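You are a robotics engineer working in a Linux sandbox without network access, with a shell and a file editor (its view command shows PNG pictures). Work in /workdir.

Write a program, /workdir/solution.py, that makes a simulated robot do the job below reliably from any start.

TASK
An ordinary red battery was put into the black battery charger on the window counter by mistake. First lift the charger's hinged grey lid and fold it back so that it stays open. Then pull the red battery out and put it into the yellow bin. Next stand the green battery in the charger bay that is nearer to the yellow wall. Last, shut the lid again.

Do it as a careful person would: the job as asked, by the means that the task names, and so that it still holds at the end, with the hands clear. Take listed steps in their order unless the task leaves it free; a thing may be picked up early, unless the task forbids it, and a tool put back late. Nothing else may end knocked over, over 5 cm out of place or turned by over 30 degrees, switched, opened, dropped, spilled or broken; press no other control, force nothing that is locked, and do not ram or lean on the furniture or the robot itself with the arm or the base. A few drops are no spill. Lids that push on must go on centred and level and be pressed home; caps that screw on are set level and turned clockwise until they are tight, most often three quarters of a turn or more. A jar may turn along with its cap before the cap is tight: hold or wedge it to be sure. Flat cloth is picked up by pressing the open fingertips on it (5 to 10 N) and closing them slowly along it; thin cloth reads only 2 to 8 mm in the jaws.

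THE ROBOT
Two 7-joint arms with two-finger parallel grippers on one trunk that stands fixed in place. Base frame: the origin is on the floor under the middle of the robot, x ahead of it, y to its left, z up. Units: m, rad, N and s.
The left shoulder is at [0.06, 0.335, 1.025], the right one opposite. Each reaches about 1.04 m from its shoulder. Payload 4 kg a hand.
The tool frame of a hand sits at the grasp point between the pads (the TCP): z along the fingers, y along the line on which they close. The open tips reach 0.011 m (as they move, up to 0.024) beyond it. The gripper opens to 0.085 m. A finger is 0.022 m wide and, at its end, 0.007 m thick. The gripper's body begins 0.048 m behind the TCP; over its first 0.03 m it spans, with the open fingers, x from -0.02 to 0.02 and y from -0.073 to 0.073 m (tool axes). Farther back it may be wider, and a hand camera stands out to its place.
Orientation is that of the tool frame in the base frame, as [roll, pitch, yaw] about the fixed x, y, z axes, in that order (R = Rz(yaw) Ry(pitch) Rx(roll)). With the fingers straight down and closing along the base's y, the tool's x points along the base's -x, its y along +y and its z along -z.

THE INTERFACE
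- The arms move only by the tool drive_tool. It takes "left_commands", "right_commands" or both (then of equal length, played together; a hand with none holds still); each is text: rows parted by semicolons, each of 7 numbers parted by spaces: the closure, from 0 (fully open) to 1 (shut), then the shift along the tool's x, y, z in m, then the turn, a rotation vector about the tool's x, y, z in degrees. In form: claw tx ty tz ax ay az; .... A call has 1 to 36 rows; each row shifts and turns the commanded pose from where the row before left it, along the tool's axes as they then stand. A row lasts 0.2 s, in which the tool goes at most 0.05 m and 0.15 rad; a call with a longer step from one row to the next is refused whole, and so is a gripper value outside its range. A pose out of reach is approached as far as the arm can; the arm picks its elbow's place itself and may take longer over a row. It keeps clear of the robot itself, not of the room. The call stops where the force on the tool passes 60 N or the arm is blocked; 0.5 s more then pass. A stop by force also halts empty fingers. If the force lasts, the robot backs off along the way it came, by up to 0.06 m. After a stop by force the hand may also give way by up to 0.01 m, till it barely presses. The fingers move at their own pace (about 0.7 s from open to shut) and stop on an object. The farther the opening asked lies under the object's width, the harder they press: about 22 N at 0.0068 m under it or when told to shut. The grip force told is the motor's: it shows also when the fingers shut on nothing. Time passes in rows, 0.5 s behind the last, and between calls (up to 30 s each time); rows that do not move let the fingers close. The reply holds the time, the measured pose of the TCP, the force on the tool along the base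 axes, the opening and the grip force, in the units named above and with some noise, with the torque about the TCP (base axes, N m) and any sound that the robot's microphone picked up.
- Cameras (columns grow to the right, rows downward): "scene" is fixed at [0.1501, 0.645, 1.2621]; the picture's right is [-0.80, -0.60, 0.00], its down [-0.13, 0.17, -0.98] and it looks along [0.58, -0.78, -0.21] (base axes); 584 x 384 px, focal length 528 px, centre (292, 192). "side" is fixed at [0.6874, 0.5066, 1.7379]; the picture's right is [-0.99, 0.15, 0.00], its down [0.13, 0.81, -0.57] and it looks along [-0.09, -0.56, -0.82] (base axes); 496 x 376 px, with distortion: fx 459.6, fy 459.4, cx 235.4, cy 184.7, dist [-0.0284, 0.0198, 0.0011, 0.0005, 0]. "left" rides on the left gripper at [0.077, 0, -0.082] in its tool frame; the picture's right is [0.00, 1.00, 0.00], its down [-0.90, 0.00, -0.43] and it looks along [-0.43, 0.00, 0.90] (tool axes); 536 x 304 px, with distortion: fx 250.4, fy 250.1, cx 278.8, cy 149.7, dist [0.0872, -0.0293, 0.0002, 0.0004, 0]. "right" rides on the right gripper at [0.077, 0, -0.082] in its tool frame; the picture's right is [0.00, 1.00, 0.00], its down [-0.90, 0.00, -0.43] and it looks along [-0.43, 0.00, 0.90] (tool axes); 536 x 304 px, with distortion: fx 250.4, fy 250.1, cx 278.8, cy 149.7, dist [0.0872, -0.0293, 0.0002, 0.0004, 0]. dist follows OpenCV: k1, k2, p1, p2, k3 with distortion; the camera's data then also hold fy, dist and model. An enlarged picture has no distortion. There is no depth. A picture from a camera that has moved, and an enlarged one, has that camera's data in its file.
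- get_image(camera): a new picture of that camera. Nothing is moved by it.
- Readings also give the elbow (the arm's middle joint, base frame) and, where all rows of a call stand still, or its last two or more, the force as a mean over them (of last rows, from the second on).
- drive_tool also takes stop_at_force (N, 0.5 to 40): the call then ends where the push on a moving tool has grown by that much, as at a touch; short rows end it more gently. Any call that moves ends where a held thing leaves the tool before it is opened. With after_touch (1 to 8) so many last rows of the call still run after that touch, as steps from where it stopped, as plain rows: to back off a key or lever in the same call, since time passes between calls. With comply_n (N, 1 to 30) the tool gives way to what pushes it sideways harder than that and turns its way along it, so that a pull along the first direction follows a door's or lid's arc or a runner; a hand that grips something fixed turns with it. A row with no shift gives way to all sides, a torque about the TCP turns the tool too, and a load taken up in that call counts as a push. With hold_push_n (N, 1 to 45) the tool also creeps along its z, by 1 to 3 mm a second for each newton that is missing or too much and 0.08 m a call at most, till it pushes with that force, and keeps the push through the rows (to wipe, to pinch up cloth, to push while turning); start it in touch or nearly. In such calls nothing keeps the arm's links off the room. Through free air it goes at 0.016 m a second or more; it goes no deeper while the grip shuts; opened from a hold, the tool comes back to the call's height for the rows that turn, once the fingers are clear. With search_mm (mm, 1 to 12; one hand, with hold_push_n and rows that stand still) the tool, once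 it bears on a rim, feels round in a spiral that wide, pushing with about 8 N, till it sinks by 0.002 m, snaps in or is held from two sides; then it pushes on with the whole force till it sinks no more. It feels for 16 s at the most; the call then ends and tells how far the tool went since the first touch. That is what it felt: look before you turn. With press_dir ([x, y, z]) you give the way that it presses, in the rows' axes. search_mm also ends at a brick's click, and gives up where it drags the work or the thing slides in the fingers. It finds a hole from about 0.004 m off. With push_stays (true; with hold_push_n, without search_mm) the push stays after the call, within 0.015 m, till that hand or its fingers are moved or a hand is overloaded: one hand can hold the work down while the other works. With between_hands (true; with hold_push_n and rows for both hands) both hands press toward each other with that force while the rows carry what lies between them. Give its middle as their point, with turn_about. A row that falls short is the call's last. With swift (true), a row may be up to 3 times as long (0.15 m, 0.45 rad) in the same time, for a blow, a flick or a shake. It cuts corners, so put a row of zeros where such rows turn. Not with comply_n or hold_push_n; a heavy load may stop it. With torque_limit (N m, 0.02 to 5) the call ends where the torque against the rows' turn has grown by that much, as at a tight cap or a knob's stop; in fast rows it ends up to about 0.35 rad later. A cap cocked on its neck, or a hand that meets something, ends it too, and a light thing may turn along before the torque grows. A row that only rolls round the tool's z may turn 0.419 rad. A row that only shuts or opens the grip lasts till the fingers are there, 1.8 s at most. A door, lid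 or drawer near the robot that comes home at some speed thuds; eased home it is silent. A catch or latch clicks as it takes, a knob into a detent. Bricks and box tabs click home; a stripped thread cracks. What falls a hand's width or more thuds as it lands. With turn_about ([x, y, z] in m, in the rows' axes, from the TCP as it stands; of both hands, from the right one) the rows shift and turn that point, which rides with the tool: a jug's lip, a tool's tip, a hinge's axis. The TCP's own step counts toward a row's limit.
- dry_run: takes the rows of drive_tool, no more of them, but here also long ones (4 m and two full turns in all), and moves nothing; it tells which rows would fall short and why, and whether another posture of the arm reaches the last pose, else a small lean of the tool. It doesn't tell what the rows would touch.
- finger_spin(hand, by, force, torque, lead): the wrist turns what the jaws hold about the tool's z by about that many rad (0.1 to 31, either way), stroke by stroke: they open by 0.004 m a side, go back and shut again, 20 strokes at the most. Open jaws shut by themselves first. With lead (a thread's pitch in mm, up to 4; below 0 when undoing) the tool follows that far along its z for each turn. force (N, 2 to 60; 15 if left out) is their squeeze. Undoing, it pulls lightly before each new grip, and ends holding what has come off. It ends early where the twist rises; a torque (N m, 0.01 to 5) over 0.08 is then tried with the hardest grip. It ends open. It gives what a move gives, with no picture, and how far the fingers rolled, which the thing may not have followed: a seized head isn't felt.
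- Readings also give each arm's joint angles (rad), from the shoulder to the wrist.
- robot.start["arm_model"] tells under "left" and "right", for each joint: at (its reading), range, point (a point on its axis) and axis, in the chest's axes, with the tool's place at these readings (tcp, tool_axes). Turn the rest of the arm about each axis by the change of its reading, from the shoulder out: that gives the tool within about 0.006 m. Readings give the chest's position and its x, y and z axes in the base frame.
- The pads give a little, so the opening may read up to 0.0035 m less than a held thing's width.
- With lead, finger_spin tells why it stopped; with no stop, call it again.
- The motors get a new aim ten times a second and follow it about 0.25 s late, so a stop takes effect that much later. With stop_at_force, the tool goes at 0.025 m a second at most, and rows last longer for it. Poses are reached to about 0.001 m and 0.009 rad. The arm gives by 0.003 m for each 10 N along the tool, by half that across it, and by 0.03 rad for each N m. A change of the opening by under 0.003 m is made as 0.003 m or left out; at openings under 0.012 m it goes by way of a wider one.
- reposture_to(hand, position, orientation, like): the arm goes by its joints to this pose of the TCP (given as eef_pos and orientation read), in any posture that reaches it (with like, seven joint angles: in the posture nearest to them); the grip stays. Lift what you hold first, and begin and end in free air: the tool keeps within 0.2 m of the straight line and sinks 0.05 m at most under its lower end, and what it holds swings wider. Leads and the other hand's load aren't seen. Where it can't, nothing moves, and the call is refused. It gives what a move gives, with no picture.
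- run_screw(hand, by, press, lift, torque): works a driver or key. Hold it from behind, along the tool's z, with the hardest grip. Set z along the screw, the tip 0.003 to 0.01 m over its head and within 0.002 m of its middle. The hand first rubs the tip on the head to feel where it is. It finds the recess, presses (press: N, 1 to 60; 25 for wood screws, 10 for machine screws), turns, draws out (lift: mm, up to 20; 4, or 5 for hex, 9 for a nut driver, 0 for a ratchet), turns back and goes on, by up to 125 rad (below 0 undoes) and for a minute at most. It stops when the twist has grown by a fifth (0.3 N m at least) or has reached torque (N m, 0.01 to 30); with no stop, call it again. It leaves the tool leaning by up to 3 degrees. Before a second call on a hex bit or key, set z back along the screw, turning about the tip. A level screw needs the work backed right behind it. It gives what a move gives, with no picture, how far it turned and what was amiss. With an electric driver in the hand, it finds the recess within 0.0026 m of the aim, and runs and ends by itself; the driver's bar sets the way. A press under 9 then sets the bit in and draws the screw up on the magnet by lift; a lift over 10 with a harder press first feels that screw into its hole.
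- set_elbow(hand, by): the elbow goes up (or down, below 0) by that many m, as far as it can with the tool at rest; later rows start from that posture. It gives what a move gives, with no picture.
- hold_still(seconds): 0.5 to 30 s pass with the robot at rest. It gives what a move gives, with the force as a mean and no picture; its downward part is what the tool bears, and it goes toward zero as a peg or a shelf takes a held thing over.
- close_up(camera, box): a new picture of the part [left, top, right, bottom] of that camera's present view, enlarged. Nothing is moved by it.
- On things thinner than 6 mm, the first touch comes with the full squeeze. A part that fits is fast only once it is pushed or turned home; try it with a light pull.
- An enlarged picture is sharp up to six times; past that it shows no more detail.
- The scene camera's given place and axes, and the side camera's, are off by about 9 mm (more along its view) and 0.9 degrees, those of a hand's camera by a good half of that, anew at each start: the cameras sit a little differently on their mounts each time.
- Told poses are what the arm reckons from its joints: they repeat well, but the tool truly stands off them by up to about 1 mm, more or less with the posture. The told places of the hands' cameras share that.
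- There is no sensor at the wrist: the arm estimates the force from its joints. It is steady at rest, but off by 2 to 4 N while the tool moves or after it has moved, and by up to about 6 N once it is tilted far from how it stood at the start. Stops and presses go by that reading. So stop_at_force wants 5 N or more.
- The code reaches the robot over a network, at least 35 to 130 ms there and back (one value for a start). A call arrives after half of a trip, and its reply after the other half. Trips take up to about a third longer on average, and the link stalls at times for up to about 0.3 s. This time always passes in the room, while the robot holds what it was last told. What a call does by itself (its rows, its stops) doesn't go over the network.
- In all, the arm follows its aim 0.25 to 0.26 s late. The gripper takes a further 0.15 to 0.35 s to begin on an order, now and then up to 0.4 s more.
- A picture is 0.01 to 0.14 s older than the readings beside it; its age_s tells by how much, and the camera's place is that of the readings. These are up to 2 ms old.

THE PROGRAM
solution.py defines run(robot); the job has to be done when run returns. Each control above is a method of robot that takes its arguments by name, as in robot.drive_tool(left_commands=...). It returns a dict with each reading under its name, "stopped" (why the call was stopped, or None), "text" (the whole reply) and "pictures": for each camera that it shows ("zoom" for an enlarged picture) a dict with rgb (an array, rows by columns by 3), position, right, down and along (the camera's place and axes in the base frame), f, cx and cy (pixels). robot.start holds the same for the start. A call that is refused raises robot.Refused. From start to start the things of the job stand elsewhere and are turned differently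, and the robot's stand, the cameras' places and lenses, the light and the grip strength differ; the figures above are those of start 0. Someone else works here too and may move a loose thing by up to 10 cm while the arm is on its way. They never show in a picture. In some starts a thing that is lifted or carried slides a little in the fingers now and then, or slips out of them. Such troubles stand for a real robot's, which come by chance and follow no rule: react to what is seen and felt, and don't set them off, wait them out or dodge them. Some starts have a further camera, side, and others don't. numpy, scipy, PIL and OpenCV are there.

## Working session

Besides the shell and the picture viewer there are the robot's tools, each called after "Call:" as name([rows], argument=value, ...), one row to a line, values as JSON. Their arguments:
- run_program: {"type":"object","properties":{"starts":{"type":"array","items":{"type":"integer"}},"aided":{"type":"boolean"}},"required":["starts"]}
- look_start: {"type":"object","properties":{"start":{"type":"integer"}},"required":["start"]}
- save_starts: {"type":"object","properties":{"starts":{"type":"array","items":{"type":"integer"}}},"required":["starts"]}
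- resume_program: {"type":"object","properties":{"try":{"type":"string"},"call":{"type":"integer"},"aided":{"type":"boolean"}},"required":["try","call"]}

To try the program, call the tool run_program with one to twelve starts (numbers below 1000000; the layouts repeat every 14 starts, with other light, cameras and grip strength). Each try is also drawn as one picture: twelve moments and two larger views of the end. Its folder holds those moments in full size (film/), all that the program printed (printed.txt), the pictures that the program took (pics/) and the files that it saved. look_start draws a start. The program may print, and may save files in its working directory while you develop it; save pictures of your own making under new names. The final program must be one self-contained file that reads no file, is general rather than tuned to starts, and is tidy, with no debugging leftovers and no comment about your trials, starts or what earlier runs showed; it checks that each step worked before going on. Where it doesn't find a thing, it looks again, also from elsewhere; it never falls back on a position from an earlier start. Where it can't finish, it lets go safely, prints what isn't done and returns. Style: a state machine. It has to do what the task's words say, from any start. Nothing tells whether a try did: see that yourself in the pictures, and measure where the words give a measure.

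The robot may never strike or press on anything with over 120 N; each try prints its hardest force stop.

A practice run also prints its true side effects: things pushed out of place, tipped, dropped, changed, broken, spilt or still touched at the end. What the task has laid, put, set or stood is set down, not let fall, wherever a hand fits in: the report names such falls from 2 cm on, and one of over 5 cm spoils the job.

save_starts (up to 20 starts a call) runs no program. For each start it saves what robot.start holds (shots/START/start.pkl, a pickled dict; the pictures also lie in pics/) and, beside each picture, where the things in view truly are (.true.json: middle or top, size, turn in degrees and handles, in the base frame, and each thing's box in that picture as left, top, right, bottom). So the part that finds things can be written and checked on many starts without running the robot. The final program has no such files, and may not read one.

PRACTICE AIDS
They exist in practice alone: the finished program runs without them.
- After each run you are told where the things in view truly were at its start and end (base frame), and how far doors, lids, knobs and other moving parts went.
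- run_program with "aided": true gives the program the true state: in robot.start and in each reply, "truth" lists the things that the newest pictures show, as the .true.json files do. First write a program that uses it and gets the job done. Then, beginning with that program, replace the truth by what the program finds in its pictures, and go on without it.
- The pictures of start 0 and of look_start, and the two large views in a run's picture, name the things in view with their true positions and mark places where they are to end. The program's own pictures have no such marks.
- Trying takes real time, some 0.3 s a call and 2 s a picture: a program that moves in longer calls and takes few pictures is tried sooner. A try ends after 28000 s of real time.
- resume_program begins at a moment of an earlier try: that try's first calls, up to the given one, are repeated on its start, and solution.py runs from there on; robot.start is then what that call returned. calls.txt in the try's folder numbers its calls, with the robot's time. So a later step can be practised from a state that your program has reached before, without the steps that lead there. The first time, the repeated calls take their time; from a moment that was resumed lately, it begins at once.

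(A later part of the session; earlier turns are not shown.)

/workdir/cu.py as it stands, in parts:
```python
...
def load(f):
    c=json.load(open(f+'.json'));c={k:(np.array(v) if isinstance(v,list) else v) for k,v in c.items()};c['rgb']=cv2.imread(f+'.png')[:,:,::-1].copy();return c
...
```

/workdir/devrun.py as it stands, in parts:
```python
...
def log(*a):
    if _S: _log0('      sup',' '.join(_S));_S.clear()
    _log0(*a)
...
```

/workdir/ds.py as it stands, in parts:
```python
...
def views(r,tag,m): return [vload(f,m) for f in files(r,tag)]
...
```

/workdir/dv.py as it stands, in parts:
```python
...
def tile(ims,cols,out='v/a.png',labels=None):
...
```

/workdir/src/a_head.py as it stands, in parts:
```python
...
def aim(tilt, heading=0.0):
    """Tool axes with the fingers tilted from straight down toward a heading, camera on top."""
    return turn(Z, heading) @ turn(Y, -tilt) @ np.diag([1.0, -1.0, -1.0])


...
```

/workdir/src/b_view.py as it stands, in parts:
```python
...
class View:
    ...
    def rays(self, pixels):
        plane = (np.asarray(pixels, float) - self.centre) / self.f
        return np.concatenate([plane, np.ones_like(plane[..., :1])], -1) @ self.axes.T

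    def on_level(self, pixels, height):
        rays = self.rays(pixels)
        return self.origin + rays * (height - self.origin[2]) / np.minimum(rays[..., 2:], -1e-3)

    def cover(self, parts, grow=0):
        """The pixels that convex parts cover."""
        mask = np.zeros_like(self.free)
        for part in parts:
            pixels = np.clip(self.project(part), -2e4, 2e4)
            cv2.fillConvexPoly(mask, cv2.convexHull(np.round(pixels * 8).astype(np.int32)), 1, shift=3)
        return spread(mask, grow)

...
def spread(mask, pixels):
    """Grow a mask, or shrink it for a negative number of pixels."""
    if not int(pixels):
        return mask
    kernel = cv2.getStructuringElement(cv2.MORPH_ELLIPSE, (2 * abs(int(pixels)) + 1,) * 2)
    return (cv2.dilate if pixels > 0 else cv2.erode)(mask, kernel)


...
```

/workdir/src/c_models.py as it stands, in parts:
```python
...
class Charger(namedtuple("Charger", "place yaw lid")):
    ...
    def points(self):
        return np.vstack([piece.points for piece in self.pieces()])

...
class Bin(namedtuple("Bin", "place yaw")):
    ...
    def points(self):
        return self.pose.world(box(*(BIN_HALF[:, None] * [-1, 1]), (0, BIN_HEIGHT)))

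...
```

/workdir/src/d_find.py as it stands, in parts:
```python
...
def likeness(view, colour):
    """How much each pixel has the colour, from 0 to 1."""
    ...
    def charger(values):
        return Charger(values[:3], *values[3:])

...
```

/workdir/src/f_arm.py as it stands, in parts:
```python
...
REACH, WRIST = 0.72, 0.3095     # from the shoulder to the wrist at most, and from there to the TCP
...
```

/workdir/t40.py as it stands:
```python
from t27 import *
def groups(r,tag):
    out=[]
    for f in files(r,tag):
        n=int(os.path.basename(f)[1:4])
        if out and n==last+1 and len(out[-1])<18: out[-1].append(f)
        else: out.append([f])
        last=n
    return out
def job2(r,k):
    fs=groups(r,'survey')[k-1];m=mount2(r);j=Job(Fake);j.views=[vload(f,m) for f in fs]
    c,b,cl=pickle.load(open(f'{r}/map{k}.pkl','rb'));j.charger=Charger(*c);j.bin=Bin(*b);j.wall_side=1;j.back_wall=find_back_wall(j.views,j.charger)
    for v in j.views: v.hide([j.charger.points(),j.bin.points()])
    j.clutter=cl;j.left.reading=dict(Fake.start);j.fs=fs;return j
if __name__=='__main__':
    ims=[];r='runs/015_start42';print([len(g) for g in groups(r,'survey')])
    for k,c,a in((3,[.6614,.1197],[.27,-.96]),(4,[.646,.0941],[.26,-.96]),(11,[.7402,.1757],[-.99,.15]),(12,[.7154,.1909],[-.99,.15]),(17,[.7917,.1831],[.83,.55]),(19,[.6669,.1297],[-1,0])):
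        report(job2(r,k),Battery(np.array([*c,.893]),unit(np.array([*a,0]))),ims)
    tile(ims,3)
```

```bash
cd /workdir && cat > t47.py <<'E'
from t40 import *
import re
for r in sorted(glob.glob('runs/009_*')+glob.glob('runs/010_*')+glob.glob('runs/012_*')+glob.glob('runs/015_*')):
    j=job2(r,1);P=[]
    for v in j.views:
        wall=(likeness(v,'yellow')>.5)&(v.free>v.cover([j.bin.points()],6))
        wall=spread(np.uint8(wall),-2)
        P.append(v.on_level(np.argwhere(wall)[:,::-1],.88))
    P=np.vstack(P);P=P[P[:,0]>j.charger.place[0]-.25]
    T=j.views[-1].d['all'];ch=j.charger
    L=[]
    for l in open(r+'/log.txt'):
        m=re.match(r'[\d.]+ (\w+) l \[([^]]*)\] t(\d+) h(-?\d+).* q\[([^]]*)\] e\[([^]]*)\]',l)
        if m:
            p=np.array(m[2].split(),float);w=p-WRIST*aim(float(m[3]),float(m[4]))[:,2];L.append((*map(float,m[6].split()),*w,m[1]))
    e=max(L,key=lambda x:x[1]);w=max(L,key=lambda x:x[4])
    print(r[5:],ch.place[:2].round(2),round(ch.yaw),'n',len(P),'wall y pct',np.percentile(P[:,1],[.1,1,3,10]).round(2),'rel',round(np.percentile(P[:,1],1)-ch.place[1],2),'| elbow',e[1],'wrist then',np.round(e[3:6],2),e[6],'| wrist max',round(w[4],2),w[6])
E
python3 t47.py 2>&1 | head -30
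```

```text
009_start4 [0.85 0.12] 0 n 113952 wall y pct [0.52 0.53 0.54 0.57] rel 0.41 | elbow 0.63 wrist then [0.34 0.38 1.23] takegreen | wrist max 0.38 takegreen
010_start0 [0.9  0.12] 0 n 104866 wall y pct [0.52 0.53 0.54 0.57] rel 0.41 | elbow 0.7 wrist then [0.45 0.58 1.33] takered | wrist max 0.64 recover
010_start21 [0.85 0.17] 0 n 89069 wall y pct [0.57 0.58 0.59 0.61] rel 0.41 | elbow 0.7 wrist then [0.49 0.55 1.23] takegreen | wrist max 0.55 takegreen
010_start24 [0.9  0.07] 0 n 130430 wall y pct [0.48 0.48 0.5  0.53] rel 0.41 | elbow 0.66 wrist then [0.56 0.54 1.26] takegreen | wrist max 0.54 takegreen
010_start25 [0.85 0.12] 0 n 116705 wall y pct [0.52 0.53 0.54 0.57] rel 0.41 | elbow 0.68 wrist then [0.28 0.47 1.42] recover | wrist max 0.64 takered
012_start25 [0.85 0.12] 0 n 116637 wall y pct [0.53 0.53 0.54 0.57] rel 0.41 | elbow 0.63 wrist then [0.45 0.45 1.26] takegreen | wrist max 0.45 takegreen
012_start34 [0.85 0.07] 0 n 147884 wall y pct [0.48 0.48 0.49 0.52] rel 0.41 | elbow 0.56 wrist then [0.46 0.31 1.26] takegreen | wrist max 0.37 survey
012_start35 [0.85 0.17] 0 n 94395 wall y pct [0.5  0.58 0.58 0.61] rel 0.41 | elbow 0.69 wrist then [0.53 0.58 1.23] takegreen | wrist max 0.58 recover
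012_start36 [0.85 0.07] 0 n 148074 wall y pct [0.41 0.48 0.49 0.52] rel 0.41 | elbow 0.68 wrist then [0.3  0.37 1.23] takegreen | wrist max 0.38 survey
012_start37 [0.85 0.12] 0 n 115572 wall y pct [0.52 0.53 0.54 0.57] rel 0.41 | elbow 0.64 wrist then [0.49 0.42 1.3 ] takegreen | wrist max 0.42 takegreen
012_start38 [0.9  0.07] 0 n 128141 wall y pct [0.32 0.48 0.49 0.53] rel 0.41 | elbow 0.61 wrist then [0.5  0.39 1.3 ] takegreen | wrist max 0.42 takegreen
012_start39 [0.85 0.12] 0 n 119001 wall y pct [0.53 0.53 0.54 0.57] rel 0.41 | elbow 0.64 wrist then [0.25 0.47 1.4 ] recover | wrist max 0.52 takered
012_start40 [0.85 0.07] 0 n 141946 wall y pct [0.48 0.48 0.49 0.53] rel 0.41 | elbow 0.49 wrist then [0.35 0.41 1.47] survey | wrist max 0.41 survey
015_start42 [0.9  0.12] 0 n 107888 wall y pct [0.52 0.53 0.54 0.57] rel 0.41 | elbow 0.68 wrist then [0.28 0.47 1.42] recover | wrist max 0.49 takegreen
015_start43 [0.85 0.17] 1 n 93532 wall y pct [0.57 0.58 0.58 0.61] rel 0.41 | elbow 0.68 wrist then [0.33 0.4  1.23] takegreen | wrist max 0.53 takered
015_start46 [0.85 0.12] 0 n 116262 wall y pct [0.53 0.53 0.54 0.57] rel 0.41 | elbow 0.74 wrist then [0.19 0.5  1.31] takered | wrist max 0.6 takered
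015_start52 [0.9  0.07] 0 n 125432 wall y pct [0.3  0.48 0.49 0.52] rel 0.41 | elbow 0.63 wrist then [0.46 0.45 1.27] takegreen | wrist max 0.47 takegreen
```

```bash
cd /workdir && cat > t48.py <<'E'
import re,sys,numpy as np
for r in sys.argv[1:]:
    print(r)
    for l in open(r+'/log.txt'):
        m=re.match(r'([\d.]+) (\w+) l \[([^]]*)\] t(\d+) h(-?\d+).* q\[([^]]*)\] e\[([^]]*)\] ?(\w*)',l)
        if m:
            t,h=np.radians([float(m[4]),float(m[5])]);p=np.array(m[3].split(),float);w=p-.3095*np.array([np.sin(t)*np.cos(h),np.sin(t)*np.sin(h),-np.cos(t)])
            e=np.array(m[7].split(),float);s=np.array([.06,.335,1.025]);u=(w-s)/np.linalg.norm(w-s);left=np.cross([0,0,1],u);left/=np.linalg.norm(left);up=np.cross(u,left)
            sw=np.degrees(np.arctan2((e-s)@left,(e-s)@up))
            print(m[1],m[2],'t',m[4],'h',m[5],'w',w.round(2),'e',e,'sw',round(sw),'q',m[6],m[8])
E
python3 t48.py runs/012_start36 | sed -E 's/ +/ /g' | awk 'NR<4 || NR%1==0' | cut -c1-130 | head -66
```

```text
runs/012_start36
5.9 getready t 0 h 90 w [0.34 0.16 1.52] e [0.08 0.33 1.44] sw 2 q 0.4 0.1 -0.1 1.3 0. 1.8 2.6 
7.9 getready t 0 h -90 w [0.46 0.32 1.53] e [0.16 0.35 1.43] sw 6 q -0.2 0.3 -0.3 1. 0.1 1.9 3.1 
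17.6 getready t 50 h -0 w [0.22 0.32 1.42] e [-0.09 0.33 1.42] sw -4 q -0. -0.4 -0. 1.9 0. 0.7 -0. reposture_to
18.9 getready t 50 h 0 w [0.22 0.32 1.42] e [-0.09 0.33 1.42] sw -4 q -0. -0.4 -0.1 1.9 0. 0.7 -0. 
20.4 survey t 50 h 0 w [0.22 0.32 1.42] e [-0.09 0.33 1.42] sw -4 q -0. -0.4 -0.1 1.9 0. 0.7 -0. 
21.6 survey t 50 h 1 w [0.23 0.38 1.42] e [-0.08 0.34 1.42] sw 7 q 0. -0.3 0.2 1.9 -0.1 0.7 0.1 
23.1 survey t 50 h -2 w [0.23 0.29 1.42] e [-0.08 0.33 1.42] sw -8 q -0. -0.3 -0.2 1.9 0.1 0.7 -0.1 
24.6 survey t 50 h -7 w [0.23 0.21 1.42] e [-0.06 0.33 1.43] sw -15 q -0.1 -0.3 -0.5 1.8 0.2 0.7 -0.4 
26.0 survey t 50 h -11 w [0.24 0.13 1.42] e [-0.01 0.33 1.44] sw -12 q -0.2 -0.1 -0.9 1.7 0.4 0.8 -0.7 
27.5 survey t 50 h -16 w [0.24 0.04 1.42] e [0.13 0.34 1.44] sw 14 q 0. 0.2 -1.1 1.6 0.9 1. -1.2 
29.1 survey t 50 h -21 w [ 0.25 -0.04 1.42] e [0.2 0.28 1.42] sw 26 q 0.4 0.4 -1. 1.4 1.1 1.2 -1.2 
30.6 survey t 42 h -21 w [ 0.39 -0.05 1.45] e [0.28 0.24 1.37] sw 40 q 0.4 0.6 -1. 0.9 1.1 1.3 -0.8 
32.2 survey t 42 h -16 w [0.38 0.04 1.45] e [0.24 0.32 1.4 ] sw 33 q 0.1 0.5 -1.1 1.2 1. 1.2 -0.9 
34.0 survey t 42 h -12 w [0.38 0.12 1.45] e [0.19 0.37 1.42] sw 27 q -0.3 0.3 -1.2 1.4 0.8 1.1 -0.8 
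35.5 survey t 42 h -7 w [0.37 0.2 1.45] e [0.13 0.4 1.43] sw 21 q -0.7 0.2 -1.3 1.5 0.6 1. -0.6 
36.9 survey t 42 h -3 w [0.37 0.29 1.45] e [0.09 0.42 1.44] sw 21 q -1.2 0.2 -1.6 1.5 0.5 0.9 -0.5 
38.4 survey t 42 h 2 w [0.37 0.37 1.45] e [0.07 0.46 1.43] sw 29 q -1.4 0.3 -1.7 1.5 0.6 0.9 -0.4 
50.6 openlid t 42 h 2 w [0.37 0.37 1.45] e [0.07 0.45 1.43] sw 27 q -1.4 0.3 -1.7 1.5 0.6 0.9 -0.4 
53.7 openlid t 55 h 0 w [0.43 0.07 1.26] e [0.28 0.31 1.38] sw 26 q 0.1 0.6 -0.8 1.6 1.5 0.9 -1.6 
55.4 openlid t 65 h -0 w [0.45 0.07 1.11] e [0.35 0.28 1.32] sw 26 q 0.2 0.8 -0.7 1.7 2.2 1. -2.2 
56.2 openlid t 65 h 0 w [0.45 0.07 1.11] e [0.36 0.28 1.32] sw 27 q 0.2 0.8 -0.7 1.7 2.1 1. -2.2 
58.7 openlid t 65 h 1 w [0.5 0.07 1.09] e [0.38 0.28 1.29] sw 28 q 0.2 0.9 -0.6 1.6 2.2 0.9 -2.1 
66.8 openlid t 65 h -0 w [0.6 0.07 1.21] e [0.38 0.28 1.29] sw 29 q 0.2 0.9 -0.6 1.1 1.7 0.7 -1.5 
67.7 openlid t 65 h -0 w [0.56 0.07 1.23] e [0.36 0.29 1.32] sw 29 q 0.1 0.8 -0.7 1.2 1.7 0.8 -1.6 
69.7 openlid t 55 h -0 w [0.43 0.07 1.26] e [0.27 0.31 1.39] sw 23 q 0.1 0.5 -0.8 1.6 1.5 0.9 -1.7 
70.7 takered t 55 h 0 w [0.43 0.07 1.26] e [0.27 0.31 1.39] sw 23 q 0.1 0.5 -0.8 1.6 1.5 0.9 -1.6 
72.3 takered t 55 h 0 w [0.43 0.07 1.26] e [0.27 0.31 1.39] sw 23 q 0.1 0.5 -0.8 1.6 1.5 0.9 -1.6 
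74.5 takered t 45 h -20 w [0.62 0.18 1.23] e [0.39 0.4 1.27] sw 50 q -0.2 1. -1. 1.2 1.2 0.7 -0.6 
78.0 takered t 45 h -20 w [0.62 0.18 1.18] e [0.4 0.39 1.26] sw 45 q -0.2 1. -1. 1.2 1.3 0.6 -0.7 
79.5 takered t 45 h -20 w [0.62 0.18 1.18] e [0.4 0.39 1.26] sw 45 q -0.2 1. -1. 1.2 1.3 0.6 -0.7 
81.4 takered t 45 h -20 w [0.62 0.18 1.23] e [0.39 0.39 1.27] sw 48 q -0.2 1. -1. 1.1 1.2 0.7 -0.6 
85.0 binred t 15 h -29 w [ 0.49 -0.1 1.36] e [0.36 0.17 1.28] sw 55 q 0.5 0.9 -1. 0.6 0.9 1.6 -0.5 
90.0 binred t 15 h -29 w [ 0.49 -0.1 1.25] e [0.38 0.19 1.26] sw 49 q 0.4 1. -1. 0.9 1. 1.3 -0.7 
92.8 binred t 15 h -31 w [ 0.49 -0.1 1.24] e [0.39 0.2 1.25] sw 53 q 0.4 1. -1.1 1. 1. 1.3 -0.7 
94.0 binred t 15 h -32 w [ 0.49 -0.1 1.24] e [0.39 0.2 1.25] sw 53 q 0.4 1. -1.1 1. 1. 1.3 -0.7 
95.7 binred t 15 h -32 w [ 0.49 -0.1 1.29] e [0.38 0.19 1.27] sw 53 q 0.4 1. -1.1 0.9 1. 1.4 -0.6 
97.1 binred t 15 h -32 w [ 0.49 -0.1 1.29] e [0.37 0.19 1.27] sw 50 q 0.4 1. -1.1 0.9 1. 1.4 -0.6 
98.9 binred t 20 h -30 w [ 0.41 -0.05 1.42] e [0.31 0.24 1.35] sw 46 q 0.4 0.7 -1.1 0.9 0.9 1.5 -0.7 
101.6 takegreen t 55 h 0 w [0.43 0.07 1.26] e [0.28 0.31 1.39] sw 25 q 0.1 0.5 -0.8 1.6 1.5 0.9 -1.6 
104.1 takegreen t 50 h 40 w [ 0.3 -0.13 1.23] e [0.27 0.16 1.35] sw 27 q 0.7 0.7 -0.7 1.4 1.2 1.7 -2.2 
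106.0 takegreen t 50 h -0 w [0.21 0.12 1.23] e [0.11 0.34 1.44] sw 8 q 0. 0.1 -1. 2.2 1.4 0.8 -2. 
109.7 takegreen t 50 h -40 w [0.3 0.37 1.23] e [0.23 0.68 1.19] sw 94 q -1.1 1.2 -2.1 2.3 1.5 1. -0.8 
115.7 takegreen t 50 h -40 w [0.3 0.37 1.23] e [0.23 0.68 1.19] sw 94 q -1.1 1.2 -2.1 2.3 1.5 1. -0.8 
117.6 takegreen t 45 h 0 w [0.37 0.11 1.2 ] e [0.36 0.41 1.3 ] sw 55 q -0.2 0.9 -1.4 1.9 1.7 1.3 -1.8 
121.0 takegreen t 45 h -0 w [0.37 0.11 1.15] e [0.39 0.4 1.28] sw 55 q -0.2 0.9 -1.3 2. 1.9 1.3 -1.9 
122.5 takegreen t 45 h -0 w [0.37 0.11 1.15] e [0.39 0.4 1.28] sw 55 q -0.2 0.9 -1.3 2. 1.9 1.3 -1.9 
124.4 takegreen t 45 h 0 w [0.37 0.11 1.2 ] e [0.36 0.41 1.31] sw 53 q -0.2 0.9 -1.4 1.9 1.7 1.3 -1.8 
126.2 standgreen t 55 h 0 w [0.43 0.07 1.26] e [0.37 0.37 1.31] sw 55 q -0.1 0.8 -1.4 1.6 1.8 1.3 -1.6 
132.6 standgreen t 45 h -11 w [0.61 0.14 1.22] e [0.43 0.4 1.21] sw 68 q -0.2 1.1 -1.4 1.2 1.7 1. -0.9 
133.8 standgreen t 45 h -11 w [0.61 0.14 1.22] e [0.43 0.4 1.21] sw 68 q -0.2 1.1 -1.4 1.2 1.7 1. -0.9 
140.6 standgreen t 45 h -10 w [0.61 0.14 1.18] e [0.44 0.4 1.2 ] sw 67 q -0.2 1.2 -1.3 1.2 1.8 1. -1. 
142.1 standgreen t 45 h -11 w [0.61 0.14 1.18] e [0.44 0.4 1.2 ] sw 67 q -0.2 1.2 -1.3 1.2 1.8 1. -1. 
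143.7 standgreen t 45 h -11 w [0.61 0.14 1.23] e [0.43 0.4 1.22] sw 68 q -0.2 1.1 -1.4 1.1 1.7 1.1 -0.9 
149.5 standgreen t 55 h 0 w [0.43 0.07 1.26] e [0.37 0.37 1.31] sw 55 q -0.1 0.8 -1.4 1.6 1.8 1.3 -1.6 
151.1 shutlid t 55 h 0 w [0.43 0.07 1.26] e [0.37 0.37 1.31] sw 55 q -0.1 0.8 -1.4 1.6 1.8 1.3 -1.6 
152.0 shutlid t 55 h 0 w [0.43 0.07 1.26] e [0.37 0.37 1.31] sw 55 q -0.1 0.8 -1.4 1.6 1.8 1.3 -1.6 
155.9 shutlid t 62 h -12 w [0.66 0.12 1.26] e [0.44 0.35 1.2 ] sw 73 q -0. 1.1 -1.4 0.8 1.8 0.8 -0.8 
163.7 shutlid t 62 h -12 w [0.53 0.13 1.15] e [0.42 0.42 1.22] sw 62 q -0.2 1.1 -1.3 1.5 2.2 1. -1.5 
167.3 shutlid t 62 h -12 w [0.53 0.13 1.14] e [0.43 0.42 1.21] sw 64 q -0.2 1.1 -1.3 1.5 2.2 1. -1.5 
168.2 shutlid t 62 h -11 w [0.53 0.12 1.16] e [0.42 0.41 1.22] sw 62 q -0.2 1.1 -1.3 1.5 2.2 1. -1.5 
168.9 shutlid t 62 h -11 w [0.53 0.12 1.16] e [0.42 0.41 1.22] sw 62 q -0.2 1.1 -1.3 1.5 2.2 1. -1.5 
170.8 shutlid t 55 h -1 w [0.43 0.08 1.26] e [0.37 0.38 1.31] sw 55 q -0.1 0.9 -1.4 1.6 1.8 1.3 -1.6 
174.1 shutlid t 50 h -0 w [0.22 0.32 1.42] e [0.15 0.61 1.32] sw 79 q -1.2 0.8 -2.5 1.9 1.3 1.6 -1.2 
```

```bash
cd /workdir && cat > t47.py <<'E'
from t40 import *
import re
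ims=[]
for r in sorted(glob.glob('runs/009_*')+glob.glob('runs/010_*')+glob.glob('runs/012_*')+glob.glob('runs/015_*')):
    j=job2(r,1);P=[]
    for v in j.views:
        wall=(likeness(v,'yellow')>.5)&(v.free>v.cover([j.bin.points()],6))
        wall=spread(np.uint8(wall),-2)
        R=v.rays(np.argwhere(wall)[:,::-1]);P.append(v.origin+R*(j.back_wall-v.origin[0])/np.maximum(R[:,:1],1e-3))
    P=np.vstack(P);ch=j.charger;Q=P[P[:,2]>.88]
    print(r[5:],ch.place[:2].round(2),'back',round(j.back_wall-ch.place[0],3),'n',len(P),len(Q),'wall y pct',(np.percentile(P[:,1],[.1,1,3,10])-ch.place[1]).round(2),(np.percentile(Q[:,1],[.1,1,3,10])-ch.place[1]).round(2) if len(Q) else '')
    if len(ims)<4 and '012' in r: ims+= [np.uint8(j.views[k].rgb[...,::-1]) for k in(0,11)]
tile(ims,2)
E
python3 t47.py 2>&1 | head -30
```

```text
009_start4 [0.85 0.12] back 0.16 n 137514 3036 wall y pct [-56.53   0.62   0.64   0.69] [0.61 0.62 0.62 0.64]
010_start0 [0.9  0.12] back 0.16 n 151935 833 wall y pct [0.57 0.63 0.65 0.71] [0.62 0.63 0.63 0.64]
010_start21 [0.85 0.17] back 0.158 n 109865 2293 wall y pct [0.6  0.62 0.64 0.68] [0.61 0.61 0.61 0.63]
010_start24 [0.9  0.07] back 0.156 n 183763 2089 wall y pct [-104.63    0.62    0.65    0.71] [0.61 0.61 0.62 0.63]
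010_start25 [0.85 0.12] back 0.154 n 146872 4922 wall y pct [0.57 0.62 0.64 0.69] [0.61 0.61 0.62 0.63]
012_start25 [0.85 0.12] back 0.156 n 146854 4467 wall y pct [-55.8    0.62   0.64   0.69] [0.61 0.61 0.62 0.63]
012_start34 [0.85 0.07] back 0.16 n 189410 5939 wall y pct [-96.47   0.62   0.64   0.7 ] [0.6  0.62 0.62 0.64]
012_start35 [0.85 0.17] back 0.158 n 125074 2962 wall y pct [0.59 0.61 0.63 0.68] [0.6  0.6  0.61 0.62]
012_start36 [0.85 0.07] back 0.156 n 193936 7329 wall y pct [-131.72    0.61    0.64    0.69] [0.6  0.62 0.62 0.64]
012_start37 [0.85 0.12] back 0.156 n 147352 4336 wall y pct [0.57 0.62 0.64 0.69] [0.61 0.61 0.62 0.63]
012_start38 [0.9  0.07] back 0.166 n 188191 1021 wall y pct [-102.74    0.63    0.65    0.72] [0.62 0.63 0.63 0.64]
012_start39 [0.85 0.12] back 0.16 n 151571 4103 wall y pct [0.56 0.62 0.64 0.69] [0.61 0.62 0.62 0.64]
012_start40 [0.85 0.07] back 0.156 n 169188 7208 wall y pct [0.5  0.62 0.64 0.69] [0.6  0.62 0.62 0.64]
015_start42 [0.9  0.12] back 0.162 n 163318 577 wall y pct [-100.56    0.62    0.65    0.71] [0.62 0.63 0.63 0.64]
015_start43 [0.85 0.17] back 0.158 n 123294 2829 wall y pct [-65.74   0.62   0.64   0.69] [0.61 0.61 0.62 0.63]
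015_start46 [0.85 0.12] back 0.16 n 151057 3977 wall y pct [0.59 0.62 0.64 0.7 ] [0.61 0.62 0.63 0.64]
015_start52 [0.9  0.07] back 0.156 n 183461 1290 wall y pct [-100.9     0.61    0.64    0.71] [0.62 0.62 0.62 0.63]
```

View /workdir/v/a.png

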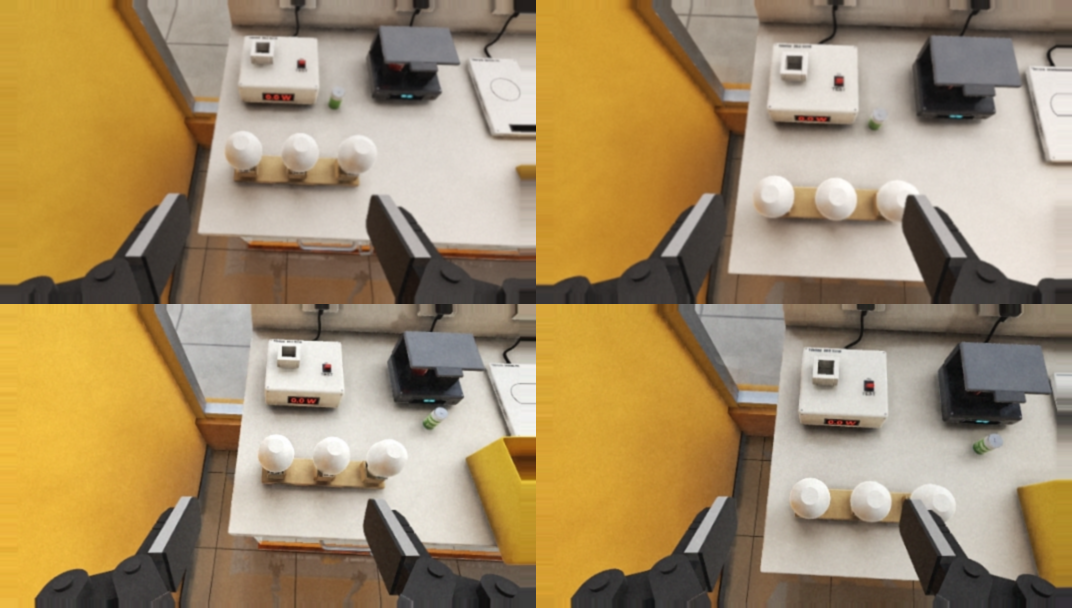

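```bash
cd /workdir && cat > t47.py <<'E'
from t40 import *
import re
for r in sorted(glob.glob('runs/009_*')+glob.glob('runs/010_*')+glob.glob('runs/012_*')+glob.glob('runs/015_*')):
    j=job2(r,1);P=[]
    for v in j.views:
        wall=(likeness(v,'yellow')>.5)&(v.free>v.cover([j.bin.points()],6))
        px=np.argwhere(spread(np.uint8(wall),-2))[:,::-1]
        P.append(v.on_level(px[v.on_level(px,.88)[:,0]>j.charger.place[0]-.25],0))
    P=np.vstack(P);ch=j.charger;Q=P[P[:,0]<1.05]
    print(r[5:],ch.place[:2].round(2),'n',len(P),len(Q),'wall y pct',(np.percentile(P[:,1],[.1,.5,1,3,10])-ch.place[1]).round(2),(np.percentile(Q[:,1],[.1,1,3,10])-ch.place[1]).round(2) if len(Q) else '')
E
python3 t47.py 2>&1 | head -30
```

```text
009_start4 [0.85 0.12] n 113952 34183 wall y pct [0.72 0.78 0.81 0.9  1.02] [0.76 0.79 0.84 0.95]
010_start0 [0.9  0.12] n 104866 17058 wall y pct [0.73 0.79 0.82 0.89 1.02] [0.77 0.79 0.83 0.92]
010_start21 [0.85 0.17] n 89069 26317 wall y pct [0.8  0.82 0.84 0.91 1.05] [0.8  0.82 0.85 0.97]
010_start24 [0.9  0.07] n 130430 22366 wall y pct [0.66 0.79 0.81 0.87 1.01] [0.77 0.79 0.82 0.9 ]
010_start25 [0.85 0.12] n 116705 35721 wall y pct [0.73 0.79 0.82 0.9  1.01] [0.77 0.79 0.84 0.94]
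012_start25 [0.85 0.12] n 116637 35762 wall y pct [0.72 0.78 0.81 0.89 1.01] [0.77 0.79 0.84 0.94]
012_start34 [0.85 0.07] n 147884 45040 wall y pct [0.65 0.78 0.8  0.86 1.  ] [0.78 0.79 0.82 0.92]
012_start35 [0.85 0.17] n 94395 29490 wall y pct [0.79 0.81 0.83 0.89 1.03] [0.67 0.8  0.84 0.95]
012_start36 [0.85 0.07] n 148074 48115 wall y pct [0.61 0.76 0.79 0.85 0.99] [0.09 0.78 0.81 0.9 ]
012_start37 [0.85 0.12] n 115572 36672 wall y pct [0.74 0.79 0.82 0.9  1.01] [0.77 0.79 0.84 0.94]
012_start38 [0.9  0.07] n 128141 20867 wall y pct [0.6  0.78 0.8  0.86 1.  ] [-0.17  0.79  0.81  0.89]
012_start39 [0.85 0.12] n 119001 35750 wall y pct [0.7  0.75 0.78 0.87 1.  ] [0.77 0.79 0.84 0.93]
012_start40 [0.85 0.07] n 141946 43648 wall y pct [0.65 0.78 0.8  0.86 1.01] [0.77 0.79 0.82 0.93]
015_start42 [0.9  0.12] n 107888 16866 wall y pct [0.73 0.79 0.82 0.9  1.02] [0.77 0.79 0.83 0.92]
015_start43 [0.85 0.17] n 93532 28426 wall y pct [0.8  0.81 0.83 0.9  1.04] [0.79 0.81 0.84 0.96]
015_start46 [0.85 0.12] n 116262 35619 wall y pct [0.73 0.78 0.81 0.89 1.01] [0.77 0.79 0.84 0.93]
015_start52 [0.9  0.07] n 125432 23319 wall y pct [0.26 0.74 0.79 0.86 1.  ] [-0.16  0.74  0.8   0.88]
```

```bash
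cd /workdir && python3 - <<'E'
import pickle,glob
for r in ('runs/015_start52','runs/015_start46','runs/012_start36'):
    f=sorted(glob.glob(r+'/k*.pkl'))[-1];d=pickle.load(open(f,'rb'))
    print(r,d['all']['battery charger']['centre'])
    for n,t in d['all'].items():
        c=t.get('centre') or t.get('top')
        if c and (c[1]>.5 or c[0]<.4): print('  ',n,c,t.get('size'))
E
ls runs/015_start52 | grep -v '^k[0-9]' | head -30; ls runs/015_start52/film; grep -i -E "pack|wall" runs/015_start52/*.txt | grep -v "^runs/015_start52/log" | head -5 | cut -c1-400
```

```text
runs/015_start52 [0.898, 0.07, 0.924]
   cable pack [0.623, 0.695, 1.343] [0.095, 0.018, 0.17]
   earphone pack [0.778, 0.691, 1.318] [0.125, 0.025, 0.22]
runs/015_start46 [0.848, 0.12, 0.924]
   battery [-0.137, 0.349, 0.013] [0.026, 0.026, 0.05]
runs/012_start36 [0.848, 0.07, 0.924]
   cable pack [0.417, 0.684, 1.343] [0.095, 0.018, 0.17]
   earphone pack [0.882, 0.694, 1.318] [0.125, 0.025, 0.22]
calls.txt
film
film.png
log.txt
map1.pkl
map10.pkl
map11.pkl
map12.pkl
map13.pkl
map14.pkl
map15.pkl
map16.pkl
map17.pkl
map2.pkl
map3.pkl
map4.pkl
map5.pkl
map6.pkl
map7.pkl
map8.pkl
map9.pkl
pics
printed.txt
solution.py
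00_0s.png
01_56s.png
02_100s.png
03_158s.png
04_268s.png
05_409s.png
06_646s.png
07_901s.png
08_1200s.png
09_1402s.png
10_1639s.png
11_1915s.png
```

```bash
cd /workdir && python3 - <<'E'
import pickle,glob,json,collections
S=collections.defaultdict(set)
for r in sorted(glob.glob('runs/0*')):
    fs=sorted(glob.glob(r+'/k*.pkl'))
    if not fs: continue
    d=pickle.load(open(fs[-1],'rb'))
    if 'battery charger' not in d.get('all',{}): continue
    ch=d['all']['battery charger']['centre']
    for n,t in d['all'].items():
        c=t.get('centre') or t.get('top')
        if c and c[2]>1.1: S[int(r.split('start')[1])%14].add((n,round(c[0],2),round(c[1]-ch[1],2),round(c[2],2),round(ch[1],2)))
for k in sorted(S): print(k,sorted(S[k])[:4])
E
python3 -c "
import cv2,glob
fs=sorted(glob.glob('/workdir/runs/012_start36/film/*.png'));print(fs,cv2.imread(fs[0]).shape)
import numpy as np
cv2.imwrite('/workdir/v/a.png',np.hstack([cv2.imread(fs[k]) for k in (7,11)]))"
```

```text
0 [('cable pack', 0.47, 0.61, 1.34, 0.12)]
4 [('cable pack', 0.42, 0.61, 1.34, 0.12), ('earphone pack', 0.73, 0.62, 1.32, 0.12)]
6 [('earphone pack', 0.88, 0.62, 1.32, 0.07)]
7 [('cable pack', 0.57, 0.62, 1.34, 0.17), ('earphone pack', 0.73, 0.62, 1.32, 0.17)]
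8 [('cable pack', 0.42, 0.61, 1.34, 0.07), ('earphone pack', 0.88, 0.62, 1.32, 0.07)]
10 [('cable pack', 0.47, 0.61, 1.34, 0.07), ('cable pack', 0.62, 0.62, 1.34, 0.07), ('cable pack', 0.62, 0.62, 1.59, 0.07), ('earphone pack', 0.78, 0.62, 1.32, 0.07)]
11 [('cable pack', 0.42, 0.61, 1.34, 0.12), ('earphone pack', 0.73, 0.62, 1.32, 0.12)]
['/workdir/runs/012_start36/film/00_0s.png', '/workdir/runs/012_start36/film/01_18s.png', '/workdir/runs/012_start36/film/02_29s.png', '/workdir/runs/012_start36/film/03_51s.png', '/workdir/runs/012_start36/film/04_67s.png', '/workdir/runs/012_start36/film/05_78s.png', '/workdir/runs/012_start36/film/06_99s.png', '/workdir/runs/012_start36/film/07_110s.png', '/workdir/runs/012_start36/film/08_122s.png', '/workdir/runs/012_start36/film/09_141s.png', '/workdir/runs/012_start36/film/10_164s.png', '/workdir/runs/012_start36/film/11_174s.png'] (400, 640, 3)
```

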